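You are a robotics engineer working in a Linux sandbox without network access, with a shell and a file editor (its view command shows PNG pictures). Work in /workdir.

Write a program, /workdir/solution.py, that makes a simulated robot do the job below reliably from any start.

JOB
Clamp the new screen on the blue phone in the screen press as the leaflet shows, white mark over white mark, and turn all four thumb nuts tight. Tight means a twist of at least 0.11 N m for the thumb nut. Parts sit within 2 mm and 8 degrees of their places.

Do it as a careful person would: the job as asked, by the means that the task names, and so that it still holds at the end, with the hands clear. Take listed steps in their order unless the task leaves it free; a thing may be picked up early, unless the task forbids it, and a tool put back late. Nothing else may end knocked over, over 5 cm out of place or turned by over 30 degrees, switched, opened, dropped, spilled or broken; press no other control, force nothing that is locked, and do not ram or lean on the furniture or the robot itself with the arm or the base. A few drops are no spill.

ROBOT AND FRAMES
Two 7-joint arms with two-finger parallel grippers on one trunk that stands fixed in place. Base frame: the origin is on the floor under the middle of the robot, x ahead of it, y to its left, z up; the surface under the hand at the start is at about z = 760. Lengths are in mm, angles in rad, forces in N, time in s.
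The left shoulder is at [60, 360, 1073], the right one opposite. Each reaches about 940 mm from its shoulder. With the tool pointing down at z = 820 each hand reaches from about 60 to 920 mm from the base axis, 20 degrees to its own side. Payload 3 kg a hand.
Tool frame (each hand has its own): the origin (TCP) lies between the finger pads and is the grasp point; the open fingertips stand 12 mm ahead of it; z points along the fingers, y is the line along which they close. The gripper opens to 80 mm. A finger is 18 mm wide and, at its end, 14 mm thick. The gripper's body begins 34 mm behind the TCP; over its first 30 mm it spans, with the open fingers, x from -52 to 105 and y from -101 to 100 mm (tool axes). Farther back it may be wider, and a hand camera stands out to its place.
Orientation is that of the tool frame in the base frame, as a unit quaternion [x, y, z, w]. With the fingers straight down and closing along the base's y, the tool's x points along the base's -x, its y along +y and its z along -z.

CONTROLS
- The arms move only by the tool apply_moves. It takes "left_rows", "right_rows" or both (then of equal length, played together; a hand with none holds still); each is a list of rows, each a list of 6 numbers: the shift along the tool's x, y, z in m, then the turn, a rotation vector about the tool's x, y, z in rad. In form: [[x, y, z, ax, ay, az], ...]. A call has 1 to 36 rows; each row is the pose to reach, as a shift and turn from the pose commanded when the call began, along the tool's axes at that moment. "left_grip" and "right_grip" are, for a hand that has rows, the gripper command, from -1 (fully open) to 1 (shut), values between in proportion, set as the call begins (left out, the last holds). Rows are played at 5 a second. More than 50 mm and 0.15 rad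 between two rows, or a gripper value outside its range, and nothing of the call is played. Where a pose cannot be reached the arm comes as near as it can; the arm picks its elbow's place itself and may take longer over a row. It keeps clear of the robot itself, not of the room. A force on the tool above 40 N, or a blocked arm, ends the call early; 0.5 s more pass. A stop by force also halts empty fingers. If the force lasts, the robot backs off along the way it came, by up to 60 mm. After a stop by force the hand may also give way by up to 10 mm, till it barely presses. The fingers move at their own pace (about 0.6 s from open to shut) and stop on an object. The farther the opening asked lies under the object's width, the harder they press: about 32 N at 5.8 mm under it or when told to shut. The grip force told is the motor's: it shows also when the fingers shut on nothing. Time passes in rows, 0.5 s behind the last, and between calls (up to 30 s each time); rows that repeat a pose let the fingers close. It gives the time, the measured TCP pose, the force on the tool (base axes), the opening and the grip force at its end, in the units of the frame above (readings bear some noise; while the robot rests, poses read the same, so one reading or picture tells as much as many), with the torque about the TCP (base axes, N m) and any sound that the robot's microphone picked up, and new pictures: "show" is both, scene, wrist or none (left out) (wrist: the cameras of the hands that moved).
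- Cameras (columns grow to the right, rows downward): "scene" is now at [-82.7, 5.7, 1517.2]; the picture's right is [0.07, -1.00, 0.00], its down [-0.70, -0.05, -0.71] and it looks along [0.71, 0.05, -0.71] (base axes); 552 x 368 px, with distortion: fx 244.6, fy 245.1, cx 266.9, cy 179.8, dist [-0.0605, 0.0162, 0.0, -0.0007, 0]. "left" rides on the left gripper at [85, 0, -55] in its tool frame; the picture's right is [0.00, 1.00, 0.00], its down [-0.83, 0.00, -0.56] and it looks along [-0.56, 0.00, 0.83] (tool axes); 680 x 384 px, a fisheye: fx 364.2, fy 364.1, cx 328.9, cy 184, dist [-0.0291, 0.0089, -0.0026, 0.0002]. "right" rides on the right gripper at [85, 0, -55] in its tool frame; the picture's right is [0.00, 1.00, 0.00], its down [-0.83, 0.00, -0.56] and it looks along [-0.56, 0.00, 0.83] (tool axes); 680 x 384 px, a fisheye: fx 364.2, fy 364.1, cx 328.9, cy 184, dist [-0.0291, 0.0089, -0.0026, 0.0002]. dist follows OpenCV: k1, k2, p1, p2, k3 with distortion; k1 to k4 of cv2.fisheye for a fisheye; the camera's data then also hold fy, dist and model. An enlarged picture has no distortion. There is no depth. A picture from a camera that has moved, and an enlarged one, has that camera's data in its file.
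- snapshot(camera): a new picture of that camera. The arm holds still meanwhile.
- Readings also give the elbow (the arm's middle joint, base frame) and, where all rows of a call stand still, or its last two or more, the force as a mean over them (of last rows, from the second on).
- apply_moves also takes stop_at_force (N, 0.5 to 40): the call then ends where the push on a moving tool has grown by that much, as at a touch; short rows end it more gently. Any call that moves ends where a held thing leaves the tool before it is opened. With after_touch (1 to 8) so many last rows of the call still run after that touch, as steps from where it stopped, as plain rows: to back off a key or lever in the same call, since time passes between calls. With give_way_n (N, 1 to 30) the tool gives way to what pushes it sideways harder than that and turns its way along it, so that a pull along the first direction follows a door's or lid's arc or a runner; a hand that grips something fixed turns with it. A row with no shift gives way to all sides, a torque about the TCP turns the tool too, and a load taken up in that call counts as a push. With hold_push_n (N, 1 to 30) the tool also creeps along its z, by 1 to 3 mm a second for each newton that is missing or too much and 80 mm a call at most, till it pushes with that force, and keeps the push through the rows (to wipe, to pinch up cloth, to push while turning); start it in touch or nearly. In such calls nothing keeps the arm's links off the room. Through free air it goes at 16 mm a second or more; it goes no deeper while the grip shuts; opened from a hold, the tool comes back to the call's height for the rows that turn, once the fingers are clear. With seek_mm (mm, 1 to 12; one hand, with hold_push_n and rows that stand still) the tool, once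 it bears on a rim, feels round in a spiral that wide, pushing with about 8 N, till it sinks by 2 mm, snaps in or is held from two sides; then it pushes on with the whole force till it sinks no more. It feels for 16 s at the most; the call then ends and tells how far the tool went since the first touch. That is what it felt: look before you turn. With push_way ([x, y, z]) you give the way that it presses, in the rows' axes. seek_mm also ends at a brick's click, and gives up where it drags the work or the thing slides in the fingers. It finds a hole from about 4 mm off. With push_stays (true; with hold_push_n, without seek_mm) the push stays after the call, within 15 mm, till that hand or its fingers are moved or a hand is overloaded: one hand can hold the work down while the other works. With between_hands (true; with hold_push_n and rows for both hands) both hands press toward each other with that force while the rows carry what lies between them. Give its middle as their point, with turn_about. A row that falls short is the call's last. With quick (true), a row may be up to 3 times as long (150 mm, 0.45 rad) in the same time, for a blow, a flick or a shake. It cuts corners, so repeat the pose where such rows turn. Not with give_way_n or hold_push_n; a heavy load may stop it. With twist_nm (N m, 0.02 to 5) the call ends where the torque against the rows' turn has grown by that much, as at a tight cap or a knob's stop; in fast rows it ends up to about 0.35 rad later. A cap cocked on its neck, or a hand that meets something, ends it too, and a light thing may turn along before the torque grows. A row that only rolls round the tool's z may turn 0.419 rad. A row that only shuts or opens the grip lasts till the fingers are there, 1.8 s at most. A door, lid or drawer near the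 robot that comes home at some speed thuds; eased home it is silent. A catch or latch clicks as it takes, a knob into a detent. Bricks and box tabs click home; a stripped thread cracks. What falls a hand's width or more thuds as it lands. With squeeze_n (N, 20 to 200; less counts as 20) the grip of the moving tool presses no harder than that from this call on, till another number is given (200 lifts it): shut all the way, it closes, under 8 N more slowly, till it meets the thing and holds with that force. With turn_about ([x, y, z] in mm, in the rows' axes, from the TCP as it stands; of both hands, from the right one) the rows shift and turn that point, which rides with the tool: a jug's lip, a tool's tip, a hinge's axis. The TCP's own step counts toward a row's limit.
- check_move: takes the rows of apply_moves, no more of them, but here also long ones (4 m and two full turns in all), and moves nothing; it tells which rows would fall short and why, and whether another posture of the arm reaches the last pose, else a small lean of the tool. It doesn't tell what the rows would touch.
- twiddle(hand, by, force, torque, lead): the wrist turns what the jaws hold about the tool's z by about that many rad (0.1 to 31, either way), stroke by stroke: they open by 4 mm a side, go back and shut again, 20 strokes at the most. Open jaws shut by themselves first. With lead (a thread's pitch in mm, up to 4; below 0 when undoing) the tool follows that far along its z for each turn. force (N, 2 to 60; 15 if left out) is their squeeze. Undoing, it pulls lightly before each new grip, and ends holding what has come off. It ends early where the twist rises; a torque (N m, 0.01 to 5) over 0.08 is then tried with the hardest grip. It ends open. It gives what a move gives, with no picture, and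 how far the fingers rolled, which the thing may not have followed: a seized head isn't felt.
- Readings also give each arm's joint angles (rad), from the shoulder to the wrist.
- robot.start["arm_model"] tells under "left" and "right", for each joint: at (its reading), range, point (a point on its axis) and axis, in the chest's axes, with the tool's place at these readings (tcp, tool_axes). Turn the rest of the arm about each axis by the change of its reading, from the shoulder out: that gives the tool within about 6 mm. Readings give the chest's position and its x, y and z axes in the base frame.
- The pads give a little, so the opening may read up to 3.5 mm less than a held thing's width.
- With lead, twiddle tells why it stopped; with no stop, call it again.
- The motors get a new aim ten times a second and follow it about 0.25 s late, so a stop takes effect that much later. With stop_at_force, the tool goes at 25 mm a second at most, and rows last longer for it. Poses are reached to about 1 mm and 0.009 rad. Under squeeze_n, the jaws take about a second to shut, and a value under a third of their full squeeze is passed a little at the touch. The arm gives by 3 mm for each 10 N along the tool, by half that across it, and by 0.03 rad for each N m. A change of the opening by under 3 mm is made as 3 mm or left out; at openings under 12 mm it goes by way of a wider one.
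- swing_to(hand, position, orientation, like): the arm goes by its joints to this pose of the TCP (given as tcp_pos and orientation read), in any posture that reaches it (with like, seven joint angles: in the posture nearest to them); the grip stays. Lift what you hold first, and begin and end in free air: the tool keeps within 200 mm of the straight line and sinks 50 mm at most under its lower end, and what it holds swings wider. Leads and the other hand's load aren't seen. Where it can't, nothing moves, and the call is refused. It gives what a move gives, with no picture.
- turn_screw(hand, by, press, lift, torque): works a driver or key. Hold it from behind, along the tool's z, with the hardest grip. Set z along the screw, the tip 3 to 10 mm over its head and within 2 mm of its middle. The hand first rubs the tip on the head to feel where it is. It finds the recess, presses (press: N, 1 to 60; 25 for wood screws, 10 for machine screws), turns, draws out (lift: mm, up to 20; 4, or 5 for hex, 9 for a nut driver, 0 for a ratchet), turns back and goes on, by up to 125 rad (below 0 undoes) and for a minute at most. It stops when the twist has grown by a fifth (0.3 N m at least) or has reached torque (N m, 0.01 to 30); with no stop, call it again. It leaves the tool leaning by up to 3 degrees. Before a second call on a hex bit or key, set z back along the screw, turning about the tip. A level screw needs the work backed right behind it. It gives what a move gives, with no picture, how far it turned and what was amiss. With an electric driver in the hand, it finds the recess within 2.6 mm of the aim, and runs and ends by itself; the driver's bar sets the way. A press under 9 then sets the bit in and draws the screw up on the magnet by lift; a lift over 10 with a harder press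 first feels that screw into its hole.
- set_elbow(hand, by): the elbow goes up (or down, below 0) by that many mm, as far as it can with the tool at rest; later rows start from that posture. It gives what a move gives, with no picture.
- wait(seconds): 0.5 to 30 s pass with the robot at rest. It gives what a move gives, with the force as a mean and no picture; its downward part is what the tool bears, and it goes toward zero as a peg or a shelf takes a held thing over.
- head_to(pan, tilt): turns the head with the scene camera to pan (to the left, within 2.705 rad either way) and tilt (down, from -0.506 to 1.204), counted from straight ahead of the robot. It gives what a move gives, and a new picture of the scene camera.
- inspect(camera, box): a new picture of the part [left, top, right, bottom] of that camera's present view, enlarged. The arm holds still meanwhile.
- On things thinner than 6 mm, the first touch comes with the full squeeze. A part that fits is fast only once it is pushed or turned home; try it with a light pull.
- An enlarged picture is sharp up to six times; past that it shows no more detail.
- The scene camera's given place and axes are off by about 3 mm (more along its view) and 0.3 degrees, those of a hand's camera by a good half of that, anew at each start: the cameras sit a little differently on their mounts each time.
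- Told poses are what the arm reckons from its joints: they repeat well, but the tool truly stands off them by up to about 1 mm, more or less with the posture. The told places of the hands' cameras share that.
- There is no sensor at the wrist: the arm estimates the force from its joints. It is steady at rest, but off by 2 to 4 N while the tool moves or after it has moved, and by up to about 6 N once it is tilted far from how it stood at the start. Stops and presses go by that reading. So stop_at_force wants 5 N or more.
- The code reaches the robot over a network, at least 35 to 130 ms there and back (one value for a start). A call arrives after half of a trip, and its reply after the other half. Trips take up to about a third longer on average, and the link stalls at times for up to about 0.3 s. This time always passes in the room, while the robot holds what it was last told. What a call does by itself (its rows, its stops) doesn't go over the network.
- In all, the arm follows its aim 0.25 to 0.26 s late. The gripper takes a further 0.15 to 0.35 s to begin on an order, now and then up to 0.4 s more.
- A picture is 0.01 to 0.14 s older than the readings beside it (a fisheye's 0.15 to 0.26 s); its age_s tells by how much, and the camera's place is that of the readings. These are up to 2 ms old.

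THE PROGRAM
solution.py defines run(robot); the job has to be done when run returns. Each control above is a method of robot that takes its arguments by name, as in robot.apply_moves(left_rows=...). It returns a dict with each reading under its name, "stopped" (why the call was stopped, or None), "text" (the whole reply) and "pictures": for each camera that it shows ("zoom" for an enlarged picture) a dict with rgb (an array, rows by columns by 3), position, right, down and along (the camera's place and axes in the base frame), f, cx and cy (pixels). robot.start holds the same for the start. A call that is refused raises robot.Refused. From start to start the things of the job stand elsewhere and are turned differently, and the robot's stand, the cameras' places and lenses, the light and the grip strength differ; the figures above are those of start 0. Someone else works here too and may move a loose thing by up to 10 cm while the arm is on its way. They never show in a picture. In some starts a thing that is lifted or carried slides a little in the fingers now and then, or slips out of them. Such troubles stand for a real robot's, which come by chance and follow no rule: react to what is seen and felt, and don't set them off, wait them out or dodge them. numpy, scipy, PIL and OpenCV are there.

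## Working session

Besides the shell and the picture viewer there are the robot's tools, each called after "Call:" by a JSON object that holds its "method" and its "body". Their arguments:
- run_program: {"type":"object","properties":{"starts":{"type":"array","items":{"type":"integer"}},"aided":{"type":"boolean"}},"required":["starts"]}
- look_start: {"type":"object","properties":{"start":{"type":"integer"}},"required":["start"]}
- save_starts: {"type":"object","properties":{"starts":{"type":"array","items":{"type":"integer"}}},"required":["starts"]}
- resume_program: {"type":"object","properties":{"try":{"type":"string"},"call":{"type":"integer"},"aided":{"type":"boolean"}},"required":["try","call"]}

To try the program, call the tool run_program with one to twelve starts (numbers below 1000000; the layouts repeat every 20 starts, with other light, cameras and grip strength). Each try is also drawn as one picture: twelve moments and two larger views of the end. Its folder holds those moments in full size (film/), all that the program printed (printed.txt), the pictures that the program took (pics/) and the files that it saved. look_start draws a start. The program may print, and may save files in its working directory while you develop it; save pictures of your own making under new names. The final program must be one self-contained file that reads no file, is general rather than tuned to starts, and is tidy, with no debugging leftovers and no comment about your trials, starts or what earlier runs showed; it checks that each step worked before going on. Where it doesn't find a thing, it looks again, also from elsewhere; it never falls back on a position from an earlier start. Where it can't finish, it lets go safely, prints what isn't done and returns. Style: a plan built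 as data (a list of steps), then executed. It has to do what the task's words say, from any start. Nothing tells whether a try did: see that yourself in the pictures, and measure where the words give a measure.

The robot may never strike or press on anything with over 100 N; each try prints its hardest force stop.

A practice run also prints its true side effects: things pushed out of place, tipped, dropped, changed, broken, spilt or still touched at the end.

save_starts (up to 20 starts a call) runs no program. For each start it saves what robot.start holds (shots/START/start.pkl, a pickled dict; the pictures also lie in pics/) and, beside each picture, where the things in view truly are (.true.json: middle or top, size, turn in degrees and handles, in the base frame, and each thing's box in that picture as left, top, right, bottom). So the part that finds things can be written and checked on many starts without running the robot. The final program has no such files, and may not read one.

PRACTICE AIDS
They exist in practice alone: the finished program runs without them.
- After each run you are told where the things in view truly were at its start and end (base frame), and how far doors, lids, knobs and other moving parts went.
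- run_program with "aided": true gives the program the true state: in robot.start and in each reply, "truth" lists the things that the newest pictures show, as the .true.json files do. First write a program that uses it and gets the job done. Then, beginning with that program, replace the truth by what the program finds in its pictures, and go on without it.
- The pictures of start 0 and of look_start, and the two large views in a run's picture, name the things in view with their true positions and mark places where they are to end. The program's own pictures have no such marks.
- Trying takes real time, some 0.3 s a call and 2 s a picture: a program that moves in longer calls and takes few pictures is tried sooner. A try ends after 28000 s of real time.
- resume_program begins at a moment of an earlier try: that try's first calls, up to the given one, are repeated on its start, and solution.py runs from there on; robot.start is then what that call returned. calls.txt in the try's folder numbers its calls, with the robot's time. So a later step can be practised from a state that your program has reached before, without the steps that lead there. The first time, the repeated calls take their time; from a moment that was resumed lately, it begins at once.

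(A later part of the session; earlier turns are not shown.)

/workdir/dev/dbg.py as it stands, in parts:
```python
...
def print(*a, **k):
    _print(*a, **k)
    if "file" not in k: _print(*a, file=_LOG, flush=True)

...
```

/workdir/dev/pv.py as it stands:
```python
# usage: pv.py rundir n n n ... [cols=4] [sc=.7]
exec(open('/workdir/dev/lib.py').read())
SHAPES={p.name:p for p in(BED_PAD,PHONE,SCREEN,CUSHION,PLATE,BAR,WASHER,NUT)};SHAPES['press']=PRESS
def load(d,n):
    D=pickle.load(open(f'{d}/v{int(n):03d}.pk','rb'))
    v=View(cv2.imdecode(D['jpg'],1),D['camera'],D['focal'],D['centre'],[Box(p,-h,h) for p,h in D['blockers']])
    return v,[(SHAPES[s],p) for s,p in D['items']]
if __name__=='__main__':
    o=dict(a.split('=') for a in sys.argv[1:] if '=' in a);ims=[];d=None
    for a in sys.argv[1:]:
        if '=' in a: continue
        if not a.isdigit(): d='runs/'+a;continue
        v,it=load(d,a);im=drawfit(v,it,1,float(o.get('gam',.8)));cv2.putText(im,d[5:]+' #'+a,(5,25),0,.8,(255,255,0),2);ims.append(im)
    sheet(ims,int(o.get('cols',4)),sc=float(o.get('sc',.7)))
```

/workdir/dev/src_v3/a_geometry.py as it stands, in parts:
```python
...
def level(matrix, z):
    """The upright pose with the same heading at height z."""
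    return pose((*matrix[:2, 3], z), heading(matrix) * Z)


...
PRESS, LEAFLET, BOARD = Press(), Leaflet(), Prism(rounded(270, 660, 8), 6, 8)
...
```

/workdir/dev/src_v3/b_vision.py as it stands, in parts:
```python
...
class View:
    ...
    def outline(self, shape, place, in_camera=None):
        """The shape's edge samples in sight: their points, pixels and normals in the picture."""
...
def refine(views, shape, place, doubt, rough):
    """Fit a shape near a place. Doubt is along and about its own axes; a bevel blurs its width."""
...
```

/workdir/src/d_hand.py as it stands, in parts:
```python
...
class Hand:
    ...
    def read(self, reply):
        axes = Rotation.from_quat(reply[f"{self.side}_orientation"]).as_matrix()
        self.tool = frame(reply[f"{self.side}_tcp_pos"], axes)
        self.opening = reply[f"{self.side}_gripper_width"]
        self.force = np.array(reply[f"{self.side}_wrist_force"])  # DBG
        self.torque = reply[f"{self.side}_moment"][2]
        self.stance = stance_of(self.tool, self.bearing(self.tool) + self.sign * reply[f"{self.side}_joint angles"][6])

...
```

View /workdir/pics/hd.png

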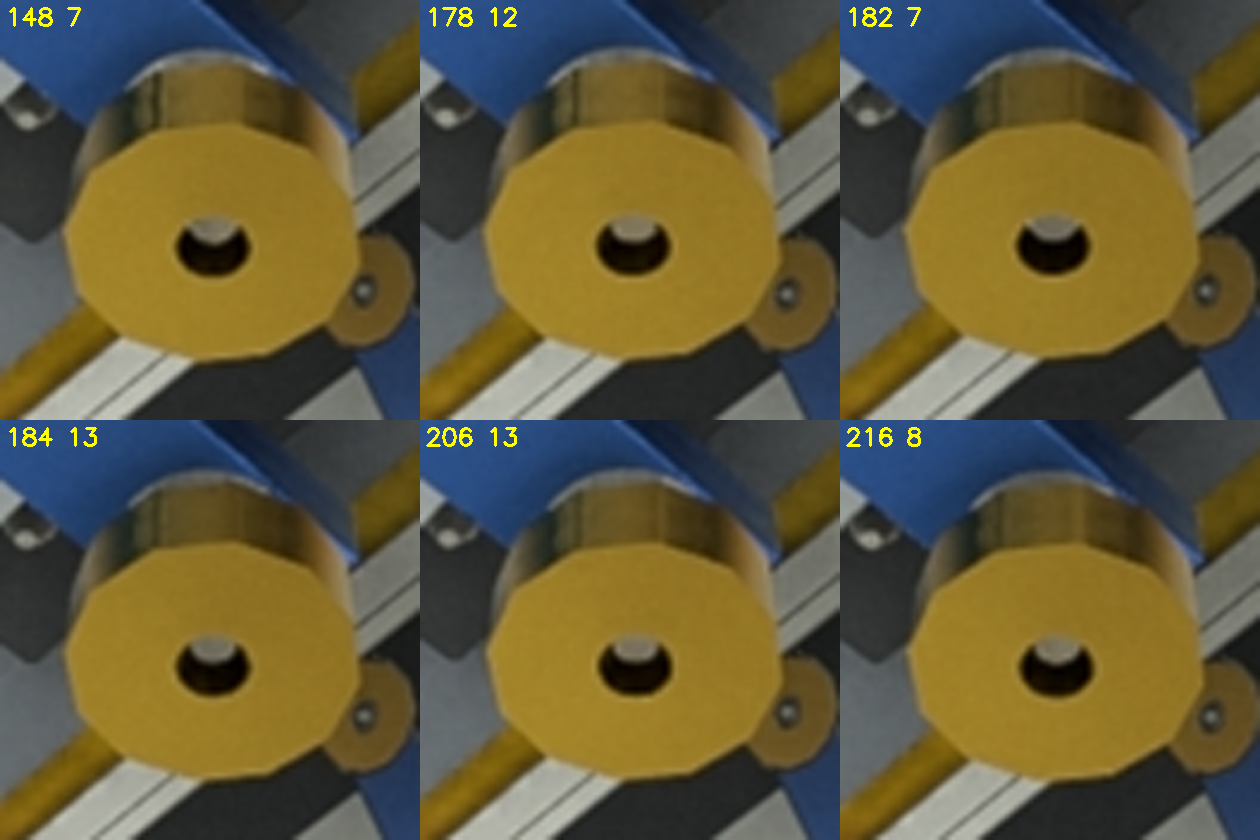

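```bash
cd /workdir && awk '/^== 9/{on=1} on' runs/040_start53/log.txt | grep -v "False" | cut -c1-170 | head -50; echo; tail -22 runs/040_start64/log.txt | cut -c1-170;  echo; tail -14 runs/040_start65/log.txt | cut -c1-170; sed -n '390,403p' runs/040_start64/replies.txt | cut -c1-260
```

```text
== 9 lay the left bar call 212 clock 292.1 
look1 clamp bar right 0.55 [ 605.09 -397.34  760.96] h 70.8 t 4.6 #42
look1 clamp bar right 0.47 [ 604.69 -396.34  759.45] h 72.0 t 4.1 #43
Setback: the clamp bar is not where it was.
survey 0.76 0.73 ['p bar', 'b nut', 'b nut', 'b nut', 'b nut', 'asher', 'asher', 'asher'] 
look1 clamp bar right 0.55 [ 605.4  -397.15  760.32] h 71.0 t 4.5 #48
look1 clamp bar right 0.48 [ 604.23 -404.05  758.96] h 72.3 t 24.4 #49
Setback: the clamp bar is not where it was.
survey 0.77 0.73 ['p bar', 'b nut', 'b nut', 'b nut', 'b nut', 'asher', 'asher', 'asher'] 
look1 clamp bar right 0.55 [ 606.07 -397.34  758.4 ] h 70.5 t 3.0 #54
look1 clamp bar right 0.47 [ 607.35 -401.92  768.06] h 72.6 t 23.2 #55
Setback: the clamp bar is not where it was.
survey 0.77 0.73 ['p bar', 'b nut', 'b nut', 'b nut', 'b nut', 'asher', 'asher', 'asher'] 
look1 clamp bar right 0.56 [ 606.56 -397.95  757.66] h 70.0 t 1.5 #58
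look1 clamp bar right 0.5 [ 605.67 -399.19  760.32] h 72.4 t 24.9 #59
Setback: the clamp bar is not where it was.
survey 0.77 0.73 ['p bar', 'b nut', 'b nut', 'b nut', 'b nut', 'asher', 'asher', 'asher'] 
look1 clamp bar right 0.56 [ 602.79 -397.4   765.21] h 70.7 t 6.5 #64
look1 clamp bar right 0.5 [ 607.01 -396.61  760.62] h 71.6 t 25.8 #65
Setback: the clamp bar is not where it was.
Not done: lay the left bar, and the 17 steps after it.

look1 thumb nut left 1.0 [514.23 138.86 766.44] h 11.1 t 0.3 #70
look2 1.0 [513.67 138.75 767.14] h 11.5 t 0.1 #71
grasp [513.67 138.78 784.34   0.72  -0.     0.  ] 36.1 hold [-0.    0.   17.2   0.52  0.   -0.  ] room 12.0 
gripped 24.5 [ 1.4 -1.7  0.1] 
  load 1.0 [-0.05 -0.19 -0.55] [-0.  -0.1 -0. ] | 1.0 [ 0.17 -0.06 -0.72] [ 0.  -0.2 -0. ] #72
  press 0.93 [667.2   89.64 766.27] h 0.1 t 0.1 #73
  hover [-0.46 -0.02  0.86] [ 2.79 -0.2   0.76] 
  down 0.0 [-0.38 -0.01  0.29] [ 0.   0.1 -0.3] 
check 1.0 [-0.28  0.14  0.26] [ 0.1 -0.2  4.1] 0.31 #74
        
== 15 set the near right nut on its stud call 395 clock 540.2 
look1 thumb nut left 0.99 [466.26  19.39 763.69] h -9.8 t 32.1 #75
look2 0.99 [466.39  19.36 763.76] h -9.8 t 32.7 #76
grasp [457.09  19.5  778.23  -3.03  -0.01  -0.57] 36.1 hold [ 0.    0.   17.2  -2.88 -0.    0.  ] room 12.0 
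gripped 24.5 [-1.2 -1.9  0.4] 
Setback: the left arm was stopped: the pose is out of reach.
Setback: the left arm was stopped: the pose is out of reach.
Setback: the left arm was stopped: the pose is out of reach.
Setback: the left arm was stopped: the pose is out of reach.
Setback: the left arm was stopped: the pose is out of reach.
Not done: set the near right nut on its stud, and the 11 steps after it.
Setback: the left arm was stopped: the pose is out of reach.

  down 0.0 [ 0.45 -0.24  0.95] [ 0.8 -2.4 -0.6] 
check 0.82 [-0.05  0.01  0.83] [-0.2 -1.   0.2] 0.98 #52
        
== 11 lay the near right washer call 241 clock 318.8 
look1 washer left 0.82 [416.6  371.2  764.11] h 3.7 t 29.7 #53
look2 0.65 [419.   373.66 764.67] h 4.6 t 34.6 #54
grasp [413.6  373.96 776.69   0.06  -0.02  -0.4 ] 28.06 hold [ 2.38  0.   12.96  0.   -0.    0.2 ] room 12.0 
Setback: the fingers met something on the way to the washer.
Setback: the left arm was stopped: the pose is out of reach.
Setback: the left arm was stopped: the pose is out of reach.
Setback: the left arm was stopped: the pose is out of reach.
Setback: the left arm was stopped: the pose is out of reach.
Not done: lay the near right washer, and the 15 steps after it.
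Setback: the left arm was stopped: the pose is out of reach.
390 apply_moves {'left_rows': (8, array([-0.04, -0.02, 14.3 ,  0.  ,  0.  ,  0.  ])), 'stop_at_force': 6} 535.6 [709.7 129.9 849.8] [ 0.   0.1 -0.3] 23.9 [-0.03  0.76  0.44  1.62 -0.39  0.86  1.09] 
391 apply_moves {'left_rows': (2, array([-0.,  0., -0.,  0., -0., -0.])), 'squeeze_n': 20, 'left_grip': 0.14749999999999996} 537.0 [709.7 129.9 849.8] [ 0.  -0.1 -0.5] 33.8 [-0.03  0.76  0.44  1.62 -0.39  0.86  1.09] 
392 wait {'seconds': 0.5} 538.0 
393 apply_moves {'left_rows': (2, array([ -0.,  -0., -50.,  -0.,   0.,  -0.]))} 539.1 [710.  130.  899.6] [ 1.8 -0.7  0.2] 33.8 [-0.07  0.68  0.49  1.61 -0.38  0.94  1.08] 
394 wait {'seconds': 0.5} 540.2 
395 inspect {'camera': 'left', 'box': [199, 75, 473, 328]} None 
396 apply_moves {'left_rows': (7, array([246.48,  78.2 ,  10.07,   0.  ,  -0.  ,   0.38])), 'left_grip': 0.09749999999999992} 544.8 [457.5  74.4 889.4] [ 1.3 -0.4  1.5] 37.0 [-0.15  0.19  0.76  2.43 -0.23  0.58  0.93] 
397 wait {'seconds': 0.5} 545.9 
398 inspect {'camera': 'left', 'box': [98, 4, 343, 252]} None 
399 check_move {'left_rows': (2, array([  9.08, -53.26, 110.47,   0.08,  -0.56,   0.03]))} None every row is in reach
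400 apply_moves {'left_rows': (5, array([ 35.36, -48.93,  68.15,   0.08,  -0.56,   0.03])), 'left_grip': 0.09749999999999992} 552.0 [429.9  19.8 823. ] [-0.3 -2.7  0.6] 37.0 [ 1.82  0.62 -0.94  2.58 -0.11 -0.15  1.29] 
401 wait {'seconds': 0.5} 553.0 
402 inspect {'camera': 'left', 'box': [251, 117, 421, 282]} None 
403 check_move {'left_rows': (4, array([ 0.07,  0.01, 51.53, -0.02,  0.  ,  3.14]))} None every row is in reach
```

```bash
cd /workdir && awk '/^== 8/{on=1} /^== 9/{on=0} on' runs/040_start53/log.txt | cut -c1-170; grep -n "def sheet" -A8 dev/lib.py; python3 dev/pv.py 040_start53 42 43 64 040_start65 53 54 040_start64 76 cols=3 sc=.6
```

```text
== 8 lay the right bar call 158 clock 213.4 
look1 clamp bar right 0.99 [ 596.65 -390.59  767.05] h 86.5 t 5.5 #28
look2 0.88 [ 596.9  -390.44  766.25] h 86.7 t 5.5 #29
grasp [ 596.87 -391.71  779.39    1.51    0.1    -0.  ] 27.6 hold [ 0.   0.  13.2  0.   0.   0. ] room 12.0 
gripped 17.4 [ 1.3 -0.7 -0.1] 
Setback: the right arm was stopped: stopped in row 4 (right hand): the held thing left the tool; the commanded pose is now the measured one.
scan clamp bar 0.78 [ 747.29 -338.14  778.5 ] h 44.5 t 43.2 False #30
scan clamp bar 0.64 [ 768.55 -304.39  766.61] h 62.2 t 43.0 False #31
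scan clamp bar 0.57 [ 602.9  -398.06  768.67] h 70.0 t 29.7 False #32
scan clamp bar 0.56 [ 585.97 -373.78  813.93] h 41.1 t 58.0 False #33
scan clamp bar 0.54 [ 607.64 -411.53  725.04] h 57.3 t 41.4 False #34
scan clamp bar 0.53 [ 600.45 -393.08  758.25] h 78.5 t 30.8 False #35
scan clamp bar 0.52 [ 757.35 -327.35  773.66] h 58.1 t 29.5 False #36
scan clamp bar 0.41 [ 615.68 -337.08  807.68] h 78.5 t 18.8 False 
scan clamp bar 0.39 [ 603.31 -398.66  786.91] h 53.0 t 29.8 False 
scan clamp bar 0.38 [ 549.77 -415.75  838.67] h 51.0 t 40.4 False 
scan clamp bar 0.38 [ 611.83 -335.72  817.79] h 69.5 t 29.6 False 
scan clamp bar 0.25 [ 551.3  -437.84  800.17] h 62.7 t 23.1 False 
scan clamp bar 0.23 [ 616.04 -340.39  817.14] h 109.2 t 29.5 False 
scan clamp bar 0.18 [ 514.35 -289.05  773.09] h 68.3 t 32.3 False 
survey 0.77 0.71 ['p bar', 'p bar', 'b nut', 'b nut', 'b nut', 'b nut', 'asher', 'asher', 'asher', 'asher'] 
look1 clamp bar left 1.0 [505.75 245.27 766.89] h -8.2 t 1.2 #37
look2 0.95 [506.46 245.59 765.64] h -8.5 t 0.9 #38
grasp [506.42 245.79 778.84  -0.15  -0.02  -0.  ] 27.6 hold [ 0.   0.  13.2  0.  -0.  -0. ] room 12.0 
gripped 17.4 [ 0.9 -0.6  2. ] 
  load 0.84 [-0.35 -0.2   0.32] [-0.8  0.   0.1] | 0.85 [-0.65 -0.16  0.81] [-0.6 -0.   0.1] #39
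  press 0.94 [566.95 -59.14 766.37] h -0.0 t 0.2 #40
  hover [-0.45  0.08 -0.14] [ 1.79 14.89 -3.01] 
  down 0.0 [-0.08 -0.12  0.81] [-1.2  0.3  1.5] 
check 0.9 [-1.11  0.18  0.45] [ 0.2 -0.8  0.1] 1.2 #41
        
14:def sheet(ims,cols,f='pics/a.png',sc=1):
15-    h=max(i.shape[0] for i in ims);w=max(i.shape[1] for i in ims);W=np.zeros((h*((len(ims)+cols-1)//cols),w*cols,3),np.uint8)
16-    for k,i in enumerate(ims): W[h*(k//cols):h*(k//cols)+i.shape[0],w*(k%cols):w*(k%cols)+i.shape[1]]=i
17-    Image.fromarray(cv2.resize(W,None,fx=sc,fy=sc,interpolation=cv2.INTER_AREA)).save(f)
18-def show(T): return f'{T[:3,3]} h {np.degrees(heading(T)):.1f} tilt {np.degrees(slope(T)):.1f}'
```

View /workdir/pics/a.png

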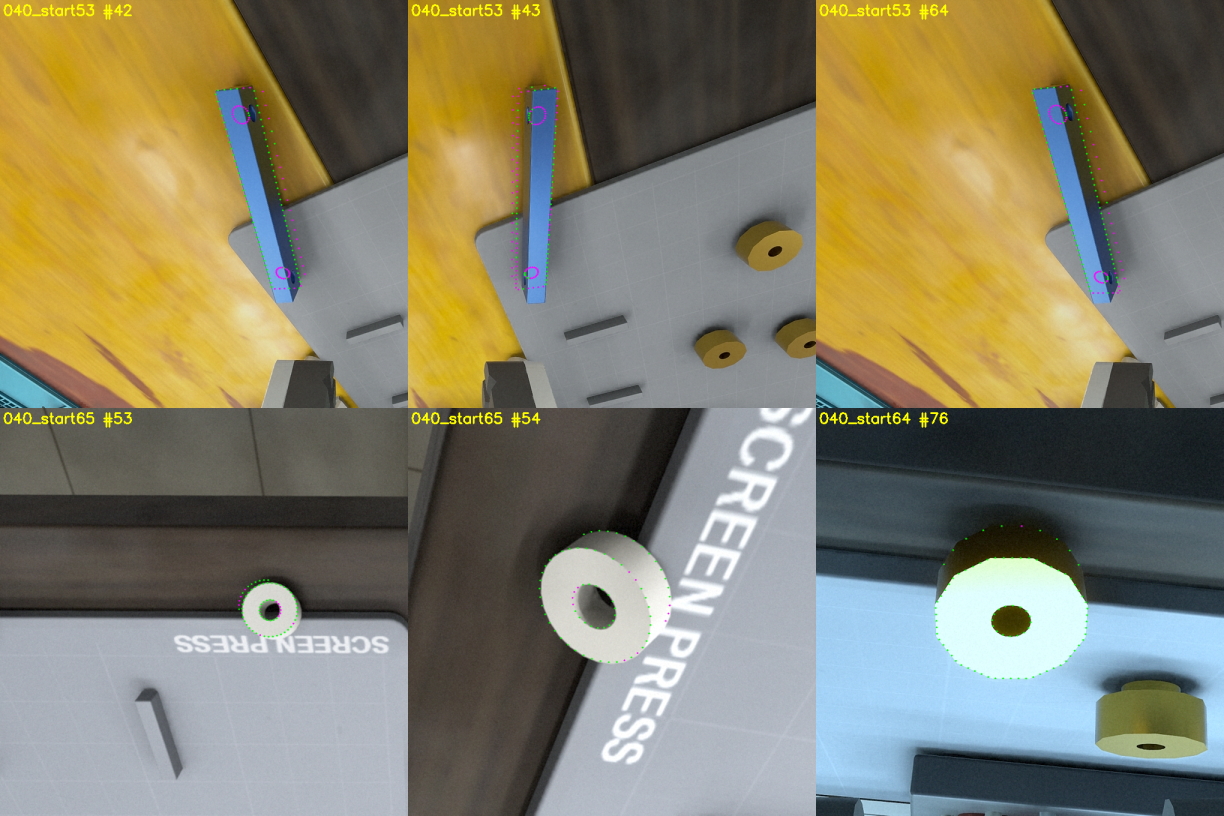

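```bash
cd /workdir && grep -n "force of\|stopped in" runs/040_start56/replies.txt | grep -v "stop_at_force" | cut -c1-420; awk '/^== 6/{on=1} /^== 8/{on=0} on' runs/040_start56/log.txt | grep -v False| cut -c1-150; echo; grep -B16 -m1 "does not go" runs/040_start60/log.txt | cut -c1-150; echo; grep -B8 -A6 -m1 "no room" runs/040_start64/log.txt | grep -v False | cut -c1-150; grep -B4 -m1 "missed" runs/040_start59/log.txt runs/040_start50/log.txt runs/040_start64/log.txt -h| cut -c1-150
```

```text
134:134 apply_moves {'right_rows': (8, array([-197.8 ,   22.56,  -22.17,   -0.01,    0.01,   -0.01]))} 170.9 [669.6  65.1 890.8] [-0.2 -0.9  1.1] 23.2 [ 0.21  0.9   0.57  1.3  -0.5   1.08 -0.73] stopped in row 7 (right hand): the held thing left the tool; the commanded pose is now the measured one
156:156 apply_moves {'left_rows': (2, array([  0.,  -0., -50.,  -0.,   0.,  -0.]))} 211.8 [673.6  15.2 871.5] [ 2.3  0.4 -1.7] 45.1 [ 0.15  0.76  0.45  1.55 -0.39  0.91 -0.84] stopped in row 2 (left hand): the held thing left the tool; the commanded pose is now the measured one
335:335 apply_moves {'left_rows': (2, array([  0.,   0., -50.,   0.,  -0.,  -0.]))} 496.5 [690.4 415.  828.9] [ 0.9  0.6 -0.4] 4.1 [-0.45  0.64  0.38  1.88 -0.35  0.69 -0.15] stops so far: 1, the hardest at 40 N | stopped in row 2 (left hand): the held thing left the tool; the commanded pose is now the measured one
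356:356 apply_moves {'left_rows': (2, array([  0.,  -0., -50.,   0.,  -0.,   0.]))} 528.0 [689.4 411.8 829.7] [ 0.1  1.  -2.7] 10.6 [-0.44  0.63  0.38  1.88 -0.34  0.7  -0.3 ] stops so far: 1, the hardest at 40 N | stopped in row 2 (left hand): the held thing left the tool; the commanded pose is now the measured one
== 6 lay the cushion pad call 119 clock 150.4 
look1 green cushion pad right 0.95 [ 690.63 -105.16  773.66] h -90.1 t 0.3 #20
look2 0.86 [ 690.93 -104.88  772.99] h -90.1 t 0.8 #21
grasp [ 690.77 -111.99  786.13    1.57    0.01   -0.01] 68.6 hold [ 7.   -0.   13.2  -3.14 -0.    0.  ] room 6.2 
gripped 58.1 [-0.4  0.   1.4] 
Setback: the right arm was stopped: stopped in row 7 (right hand): the held thing left the tool; the commanded pose is now the measured one.
scan green cushion pad 0.95 [675.92  22.2  809.66] h 90.1 t 1.3 True #22
look1 green cushion pad left 0.86 [675.41  23.28 810.15] h 90.9 t 0.8 #27
look2 0.79 [676.16  22.96 809.02] h 90.4 t 0.6 #28
grasp [676.11  16.04 822.26  -1.56  -0.01  -0.01] 68.6 hold [-7.    0.   13.2  -3.14 -0.    0.  ] room 5.6 
gripped 58.1 [ 0.9  2.  -0.2] 
Setback: the left arm was stopped: stopped in row 2 (left hand): the held thing left the tool; the commanded pose is now the measured one.
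scan green cushion pad 0.99 [674.19  21.99 809.37] h 89.5 t 0.5 True #29
look1 green cushion pad left 0.81 [673.09  24.13 811.14] h 89.9 t 0.6 #36
look2 0.89 [674.1   22.45 809.35] h 89.5 t 0.2 #37
grasp [674.02  15.5  822.58  -1.58  -0.    -0.  ] 68.6 hold [-7.    0.   13.2  -3.14 -0.   -0.  ] room 5.6 
gripped 58.1 [ 1.1  1.1 -1.3] 
  load 0.17 [ 2.44  0.33 -0.03] [-0.   0.2 -0.5] | 0.31 [5.94 0.68 7.08] [-0.3 -9.  -0.8] #38
Setback: the green cushion pad has slipped out of the fingers.
scan green cushion pad 0.93 [666.86  91.6  799.53] h 90.3 t 0.5 True #39
== 7 lay the press plate call 191 clock 263.1 
look1 press plate left 0.89 [ 605.56 -104.16  765.36] h 90.2 t 0.6 #50
look2 0.47 [ 605.58 -104.17  765.29] h 90.2 t 0.7 #51
Setback: the press plate is not where it was.
scan press plate 0.84 [ 581.78 -170.77  766.08] h 93.4 t 0.5 True #52
look1 press plate left 0.94 [ 581.4  -170.95  766.21] h 93.5 t 0.3 #55
look1 press plate right 0.88 [ 580.51 -171.87  765.85] h 93.4 t 0.8 #56
dragged [24.  0.] [4.87 0.04] [-0.9  0.4  1.3] 
look1 press plate right 0.97 [ 582.74 -171.47  766.03] h 93.4 t 0.8 #57
look1 press plate right 0.88 [ 582.62 -171.27  766.22] h 93.5 t 0.9 #58
dragged [24.  0.] [3.67 0.35] [ 1.3 -1.1  3.5] 
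look1 press plate left 0.95 [ 583.94 -170.33  766.16] h 93.6 t 0.4 #59
look2 0.94 [ 584.04 -170.28  765.93] h 93.6 t 0.7 #60
grasp [ 582.33 -145.73  781.5    -1.51   -0.3    -0.03] 63.4 hold [24.55 -0.   15.66 -3.14  0.    0.3 ] room 1.1 
gripped 58.8 [-0.2  2.2  0.9] 
  load 0.87 [ 0.44 -0.03  0.04] [0.7 0.  0.1] | 0.88 [ 0.39 -0.12  0.03] [1.  0.  0.1] #61
  press 0.9 [667.53  91.05 765.62] h 0.3 t 0.2 #62
  hover [-0.35 -0.39 -0.41] [ -4.36  -2.67 -13.32] 
  down 4.4 [-0.35 -1.23  4.22] [ 1.8  0.9 -2.6] 
  load 0.87 [-0.02  0.06 -0.21] [ 0.4 -0.1 -0.1] | 0.87 [-0.04  0.06 -0.22] [ 0.4 -0.1 -0.1] #63
  press 0.87 [667.35  91.62 765.41] h 0.2 t 0.1 #64
  hover [-0.33  0.37  0.05] [ 0.21  0.16 -6.57] 
  down 7.5 [ 0.19 -0.7   7.43] [ 0.1 -2.3 -2.5] 
  load 0.91 [-0.66  0.08  0.15] [-0.4 -0.   0.1] | 0.89 [-0.08 -0.07  0.13] [0.1 0.1 0. ] #65
  press 0.92 [667.24  91.44 765.67] h 0.2 t 0.2 #66
  hover [ 0.17  0.39 -0.06] [-0.63 -0.63  7.5 ] 
  down 10.5 [ 0.26  0.17 10.46] [ 2.1 -2.8 -3.2] 
  load 0.89 [ 0.66 -0.15 -0.13] [ 0.4  0.  -0. ] | 0.93 [ 0.05  0.   -0.11] [-0.  -0.1  0. ] #67
  press 0.9 [667.38  91.43 765.52] h 0.1 t 0.2 #68
  hover [-0.12 -0.76 -0.15] [-1.69  0.1  -7.22] 
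  down 6.4 [-0.54 -0.67  6.38] [ 0.8 -2.9 -2.8] 
  load 0.91 [-0.66  0.42  0.27] [-0.4 -0.  -0. ] | 0.92 [-0.65  0.43  0.27] [-0.4 -0.  -0. ] #69
  press 0.89 [667.08  91.7  765.54] h 0.0 t 0.2 #70
  hover [ 0.1   0.64 -0.37] [ 0.18 -0.13  6.45] 
  down 12.0 [ 0.64  0.82 11.93] [ 0.9  1.  -1.7] 
Setback: the press plate does not go into its seat.
survey 0.86 0.79 ['plate', 'p bar', 'p bar', 'b nut', 'b nut', 'b nut', 'b nut', 'asher', 'asher', 'asher', 'asher'] 
look1 press plate left 0.89 [606.36 311.22 765.44] h 89.9 t 0.2 #71
look2 0.88 [606.28 311.21 765.74] h 89.9 t 0.1 #72
grasp [606.29 311.23 778.94  -1.57  -0.     0.  ] 68.4 hold [ 0.    0.   13.2  -3.14  0.    0.  ] room 12.0 
gripped 58.8 [ 1.2  0.  -0.9] 
  load 0.95 [ 0.27  0.04 -0.14] [-0.1 -0.   0.1] | 0.95 [ 0.27  0.04 -0.15] [-0.1 -0.   0.1] #73
  press 0.91 [667.31  92.36 765.44] h -0.1 t 0.2 #74
  hover [ 0.27  0.29 -0.43] [-3.14  2.96  1.71] 
  down 0.0 [-0.14 -0.51  0.87] [-0.6  1.8 -0.2] 
check 0.99 [-0.97  0.11 -0.08] [0.6 0.1 0. ] 0.51 #75
        

  press 0.6 [715.31  40.29 765.33] h -1.0 t 0.1 #76
  hover [-1.8  -0.37 -0.7 ] [ 2.49 -2.6  -1.35] 
  down 5.0 [0.79 0.1  4.97] [-0.8  1.5 -0.2] 
  load 0.96 [0.01 0.06 0.16] [ 0.4  0.2 -0.1] | 0.97 [-0.09  0.13  0.21] [ 0.5  0.2 -0. ] #77
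  press 0.7 [715.67  40.17 766.13] h -0.7 t 0.1 #78
  hover [0.6  0.3  0.78] [ 0.62 -8.72 -4.91] 
  down 4.0 [-0.22 -0.01  4.03] [-0.6  1.3 -1.6] 
  load 0.97 [-0.02 -0.08  0.23] [ 0.1  0.1 -0.2] | 0.97 [-0.1  -0.02  0.27] [ 0.1  0.1 -0.1] #79
  press 0.66 [718.58  40.29 766.66] h 0.5 t 0.1 #80
  hover [3.59 1.05 0.31] [-0.66 -0.39 -2.67] 
  load 1.0 [-0.11  0.12  0.07] [0. 0. 0.] | 1.0 [-0.12  0.13  0.08] [0.  0.  0.1] #81
  press 0.67 [713.33  39.79 765.8 ] h 0.4 t 0.0 #82
  hover [-5.03 -0.66 -0.9 ] [ 0.19 -1.39  1.06] 
  load 0.99 [ 0.03 -0.04  0.  ] [-0. -0. -0.] | 1.0 [ 0.09 -0.08 -0.03] [-0.  -0.1 -0. ] #83
  press 0.79 [716.53  39.87 765.77] h 0.1 t 0.1 #84
  hover [ 3.16 -0.12 -0.01] [ 0.26 -1.63  1.95] 
Setback: the thumb nut does not go into its seat.

look1 press plate right 0.72 [785.65  -0.39 760.14] h 90.2 t 9.3 #30
Setback: the fingers find no room at the press plate.
survey 0.9 0.85 ['plate', 'p bar', 'p bar', 'b nut', 'b nut', 'b nut', 'b nut', 'asher', 'asher', 'asher', 'asher'] 
look1 press plate left 0.9 [ 606.61 -104.77  766.  ] h -89.7 t 0.4 #31
look2 0.93 [ 606.37 -104.63  766.55] h -89.6 t 0.2 #32
grasp [ 606.41 -104.65  779.75   -1.56    0.      0.  ] 68.4 hold [ 0.   0.  13.2  0.  -0.  -0. ] room 12.0 
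gripped 58.8 [0.3 0.4 1.5] 
  load 0.94 [-0.39  0.16 -0.56] [ 0.3 -0.2 -0. ] | 0.94 [-0.37  0.16 -0.59] [ 0.3 -0.2 -0. ] #33
== 8 lay the right bar call 157 clock 211.6 
look1 clamp bar right 0.95 [ 688.12 -303.28  766.46] h -82.1 t 3.9 #28
look2 0.88 [ 688.42 -302.78  765.28] h -81.8 t 4.8 #29
grasp [ 688.53 -303.87  778.43    1.71    0.08    0.01] 27.6 hold [ 0.    0.   13.2  -3.14  0.    0.  ] room 12.0 
Setback: the fingers missed the clamp bar.
--
== 14 set the far left nut on its stud call 318 clock 439.8 
look1 thumb nut right 1.0 [ 421.72 -258.25  766.18] h -6.3 t 0.0 #58
look2 0.99 [ 421.71 -258.18  766.1 ] h -6.4 t 0.4 #59
grasp [ 421.7  -258.29  783.3     1.46    0.01   -0.  ] 36.1 hold [ 0.    0.   17.2   1.57  0.    0.  ] room 12.0 
Setback: the fingers missed the thumb nut.
--
== 12 lay the far right washer call 300 clock 411.9 
look1 washer left 0.96 [570.9   99.63 765.28] h 0.0 t 1.3 #58
look2 0.97 [569.95  99.32 766.64] h 0.0 t 0.5 #59
grasp [569.83  99.3  779.84  -0.26   0.    -0.01] 28.06 hold [-0.    0.   13.2  -0.26 -0.   -0.  ] room 12.0 
Setback: the fingers missed the washer.
```

```bash
cd /workdir && n=$(grep -n -m1 "stops so far" runs/040_start56/replies.txt | cut -d: -f1); sed -n "$((n-5)),$((n+2))p" runs/040_start56/replies.txt | cut -c1-420; grep "^  press" runs/040_start60/log.txt | awk '{printf "%s ",$2}' | cut -c1-400; echo; grep -B12 -m1 "no room" runs/040_start64/log.txt | cut -c1-150; python3 dev/pv.py 040_start60 76 80 82 84 040_start64 30 040_start56 57 cols=3 sc=.6
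```

```text
213 apply_moves {'right_rows': (2, array([-0., -0.,  0.,  0.,  0.,  0.])), 'squeeze_n': 20, 'right_grip': 0.9} 331.7 [ 580.7 -171.8  811.9] [0.5 0.1 0.3] 12.7 [ 0.23  0.46  0.11  2.2  -0.1   0.49 -0.72] 
214 wait {'seconds': 0.5} 332.7 
215 wait {'seconds': 0.5} 333.8 
216 apply_moves {'right_rows': (8, array([ 0.01,  0.01, 23.23,  0.  , -0.  ,  0.  ])), 'stop_at_force': 6} 335.9 [ 580.5 -171.5  788.6] [-0.2  0.1  0.5] 5.5 [ 0.24  0.52  0.1   2.19 -0.11  0.45 -0.71] 
217 apply_moves {'right_rows': (5, array([-0. , -0. ,  4.5,  0. ,  0. ,  0. ])), 'stop_at_force': 12} 337.4 [ 580.8 -171.7  786. ] [-2.1 -1.4  6.7] 5.5 [ 0.24  0.52  0.1   2.18 -0.11  0.44 -0.7 ] 
218 apply_moves {'right_rows': (12, array([-10.19, -21.73,   0.  ,   0.  ,   0.  ,   0.  ])), 'stop_at_force': 12} 338.8 [ 585.3 -171.9  786.2] [-0.9  0.4  1.3] 5.5 [ 0.24  0.53  0.1   2.17 -0.11  0.45 -0.71] stops so far: 1, the hardest at 40 N | stopped in row 5 (right hand): the force on the tool passed its limit at 40 N (the readings are from after the stop); the commanded pose is now the measured one
219 apply_moves {'right_rows': (2, array([  0.,   0., -50.,   0.,  -0.,   0.]))} 339.8 [ 585.7 -171.   835. ] [ 0.1  0.3 -0.8] 5.5 [ 0.22  0.42  0.12  2.19 -0.09  0.55 -0.72] stops so far: 1, the hardest at 40 N
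220 apply_moves {'right_rows': (4, array([ 26.85,  49.78, -53.7 ,   0.  ,  -0.  ,  -0.5 ])), 'right_grip': -0.7100000000000002} 343.6 [ 529.  -174.5  889.3] [-0.7  0.7  0.7] 68.6 [ 0.13  0.18  0.24  2.38 -0.07  0.59 -1.2 ] stops so far: 1, the hardest at 40 N
0.91 0.92 0.78 0.87 0.88 0.86 0.85 0.89 0.97 0.96 0.92 0.94 0.88 0.9 0.94 0.92 0.92 0.6 0.7 0.66 0.67 0.79 0.95 0.97 0.9 0.97 0.9 0.87 0.9 0.97 0.92 0.94 0.9 0.9 0.87 0.91 0.99 0.99 0.99 0.99 0.91 0.9 0.9 0.88 0.86 0.84 0.82 0.86 0.9 0.86 0.89 0.89 0.99 0.99 0.99 0.99 0.9 0.9 0.89 0.81 0.84 0.86 0.86 0.86 0.89 0.88 0.99 0.99 0.99 0.99 0.91 0.89 0.9 0.9 0.94 0.86 0.86 0.84 0.88 0.88 0.88 0.89 0.99 

scan press plate 0.51 [691.68 -70.96 781.19] h 91.1 t 4.7 False #28
scan press plate 0.5 [706.16 -70.55 764.18] h 89.3 t 1.4 False #29
scan press plate 0.48 [670.09  31.21 763.77] h 0.2 t 1.9 False 
scan press plate 0.47 [672.19  27.1  771.29] h 3.0 t 12.4 False 
scan press plate 0.46 [ 787.78 -152.32  739.13] h 87.2 t 3.6 False 
scan press plate 0.45 [652.66 -89.64 818.85] h 122.5 t 59.7 False 
scan press plate 0.4 [678.94 -36.61 774.61] h 10.1 t 20.4 False 
scan press plate 0.39 [ 694.69 -140.78  777.48] h 84.7 t 6.7 False 
scan press plate 0.26 [ 641.86 -204.87  765.67] h -171.2 t 16.8 False 
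scan press plate 0.23 [ 570.4  -201.33  791.54] h -4.1 t 26.8 False 
scan press plate 0.22 [637.9  -48.51 796.76] h 11.6 t 28.1 False 
look1 press plate right 0.72 [785.65  -0.39 760.14] h 90.2 t 9.3 #30
Setback: the fingers find no room at the press plate.
```

View /workdir/pics/a.png

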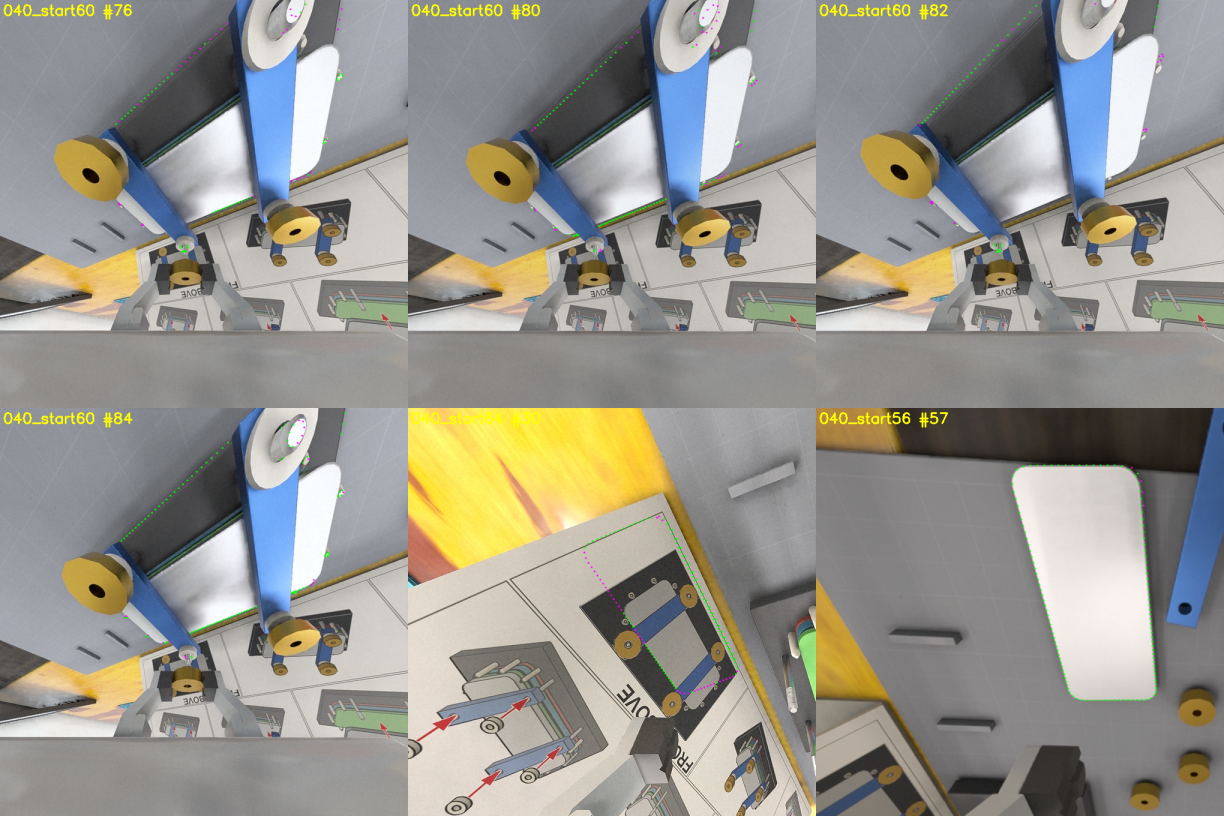

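```bash
cd /workdir && grep -B30 -m1 "^  press 0.6 " runs/040_start60/log.txt | grep "press\|==" | tail -4; cat > /tmp/pr.py <<'E'
import sys,re
exec(open('/workdir/dev/pv.py').read().split("if __name__")[0])
for run in ('040_start60','040_start63','040_start56','040_start51'):
  last=None
  for l in open(f'/workdir/runs/{run}/log.txt'):
    if l.startswith('== 18'): break
    m=re.match(r'  press (\S+) .*#(\d+)',l)
    if not m: continue
    v,it=load('/workdir/runs/'+run,m[2]); p=it[0][1]
    if last is not None and float(m[1])<0.86:
        f=refine([v],PRESS,last,(1, 1, 0.5, 0.003, 0.003, 0.01),1)
        print(run,m[2],len(v.outline(PRESS,p)[0]),m[1],(p-last)[:3,3],'| anchored',round(f.support,2),(f.place-last)[:3,3])
    if float(m[1])>0.85: last=level(p,766)
E
python3 /tmp/pr.py
```

```text
== 15 set the near right nut on its stud call 353 clock 440.9 
  press 0.92 [716.48  39.85 765.88] h 0.1 t 0.1 #71
== 16 set the far right nut on its stud call 377 clock 473.1 
  press 0.6 [715.31  40.29 765.33] h -1.0 t 0.1 #76
040_start60 10 412 0.78 [ 0.4  -0.09 -0.3 ] | anchored 0.78 [ 0.4  -0.09 -0.3 ]
040_start60 27 225 0.85 [-0.09  0.33 -0.13] | anchored 0.85 [-0.09  0.33 -0.13]
040_start60 76 93 0.6 [-1.17  0.43 -0.67] | anchored 0.59 [0.13 0.02 0.08]
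040_start60 78 118 0.7 [-0.8   0.31  0.13] | anchored 0.88 [ 0.06  0.28 -0.26]
040_start60 80 125 0.66 [2.11 0.43 0.66] | anchored 0.82 [ 0.14 -0.02 -0.23]
040_start60 82 70 0.67 [-3.14 -0.06 -0.2 ] | anchored 0.79 [0.22 0.06 0.1 ]
040_start60 84 126 0.79 [ 0.06  0.02 -0.23] | anchored 0.88 [ 0.06  0.28 -0.17]
040_start63 10 389 0.77 [-0.01 -0.62 -0.08] | anchored 0.77 [-0.01 -0.62 -0.08]
040_start63 21 365 0.82 [ 0.09 -0.3  -0.17] | anchored 0.82 [ 0.09 -0.3  -0.17]
040_start63 68 205 0.84 [-1.03 -0.04 -0.45] | anchored 0.75 [-0.02  0.07 -0.05]
040_start56 12 410 0.76 [ 0.25 -0.23 -0.4 ] | anchored 0.76 [ 0.25 -0.23 -0.4 ]
040_start56 18 363 0.83 [ 0.4  -0.25 -0.56] | anchored 0.83 [ 0.4  -0.25 -0.56]
040_start51 10 375 0.84 [-0.03 -0.44 -0.43] | anchored 0.84 [-0.03 -0.44 -0.43]
040_start51 16 365 0.84 [ 0.08 -0.59 -0.35] | anchored 0.84 [ 0.08 -0.59 -0.35]
040_start51 62 264 0.84 [-0.29  0.48 -0.  ] | anchored 0.84 [-0.29  0.46 -0.  ]
040_start51 64 258 0.82 [-0.59  0.57 -0.21] | anchored 0.82 [-0.58  0.55 -0.2 ]
040_start51 69 180 0.83 [-1.13  0.62 -0.07] | anchored 0.88 [-0.94  0.73 -0.35]
```

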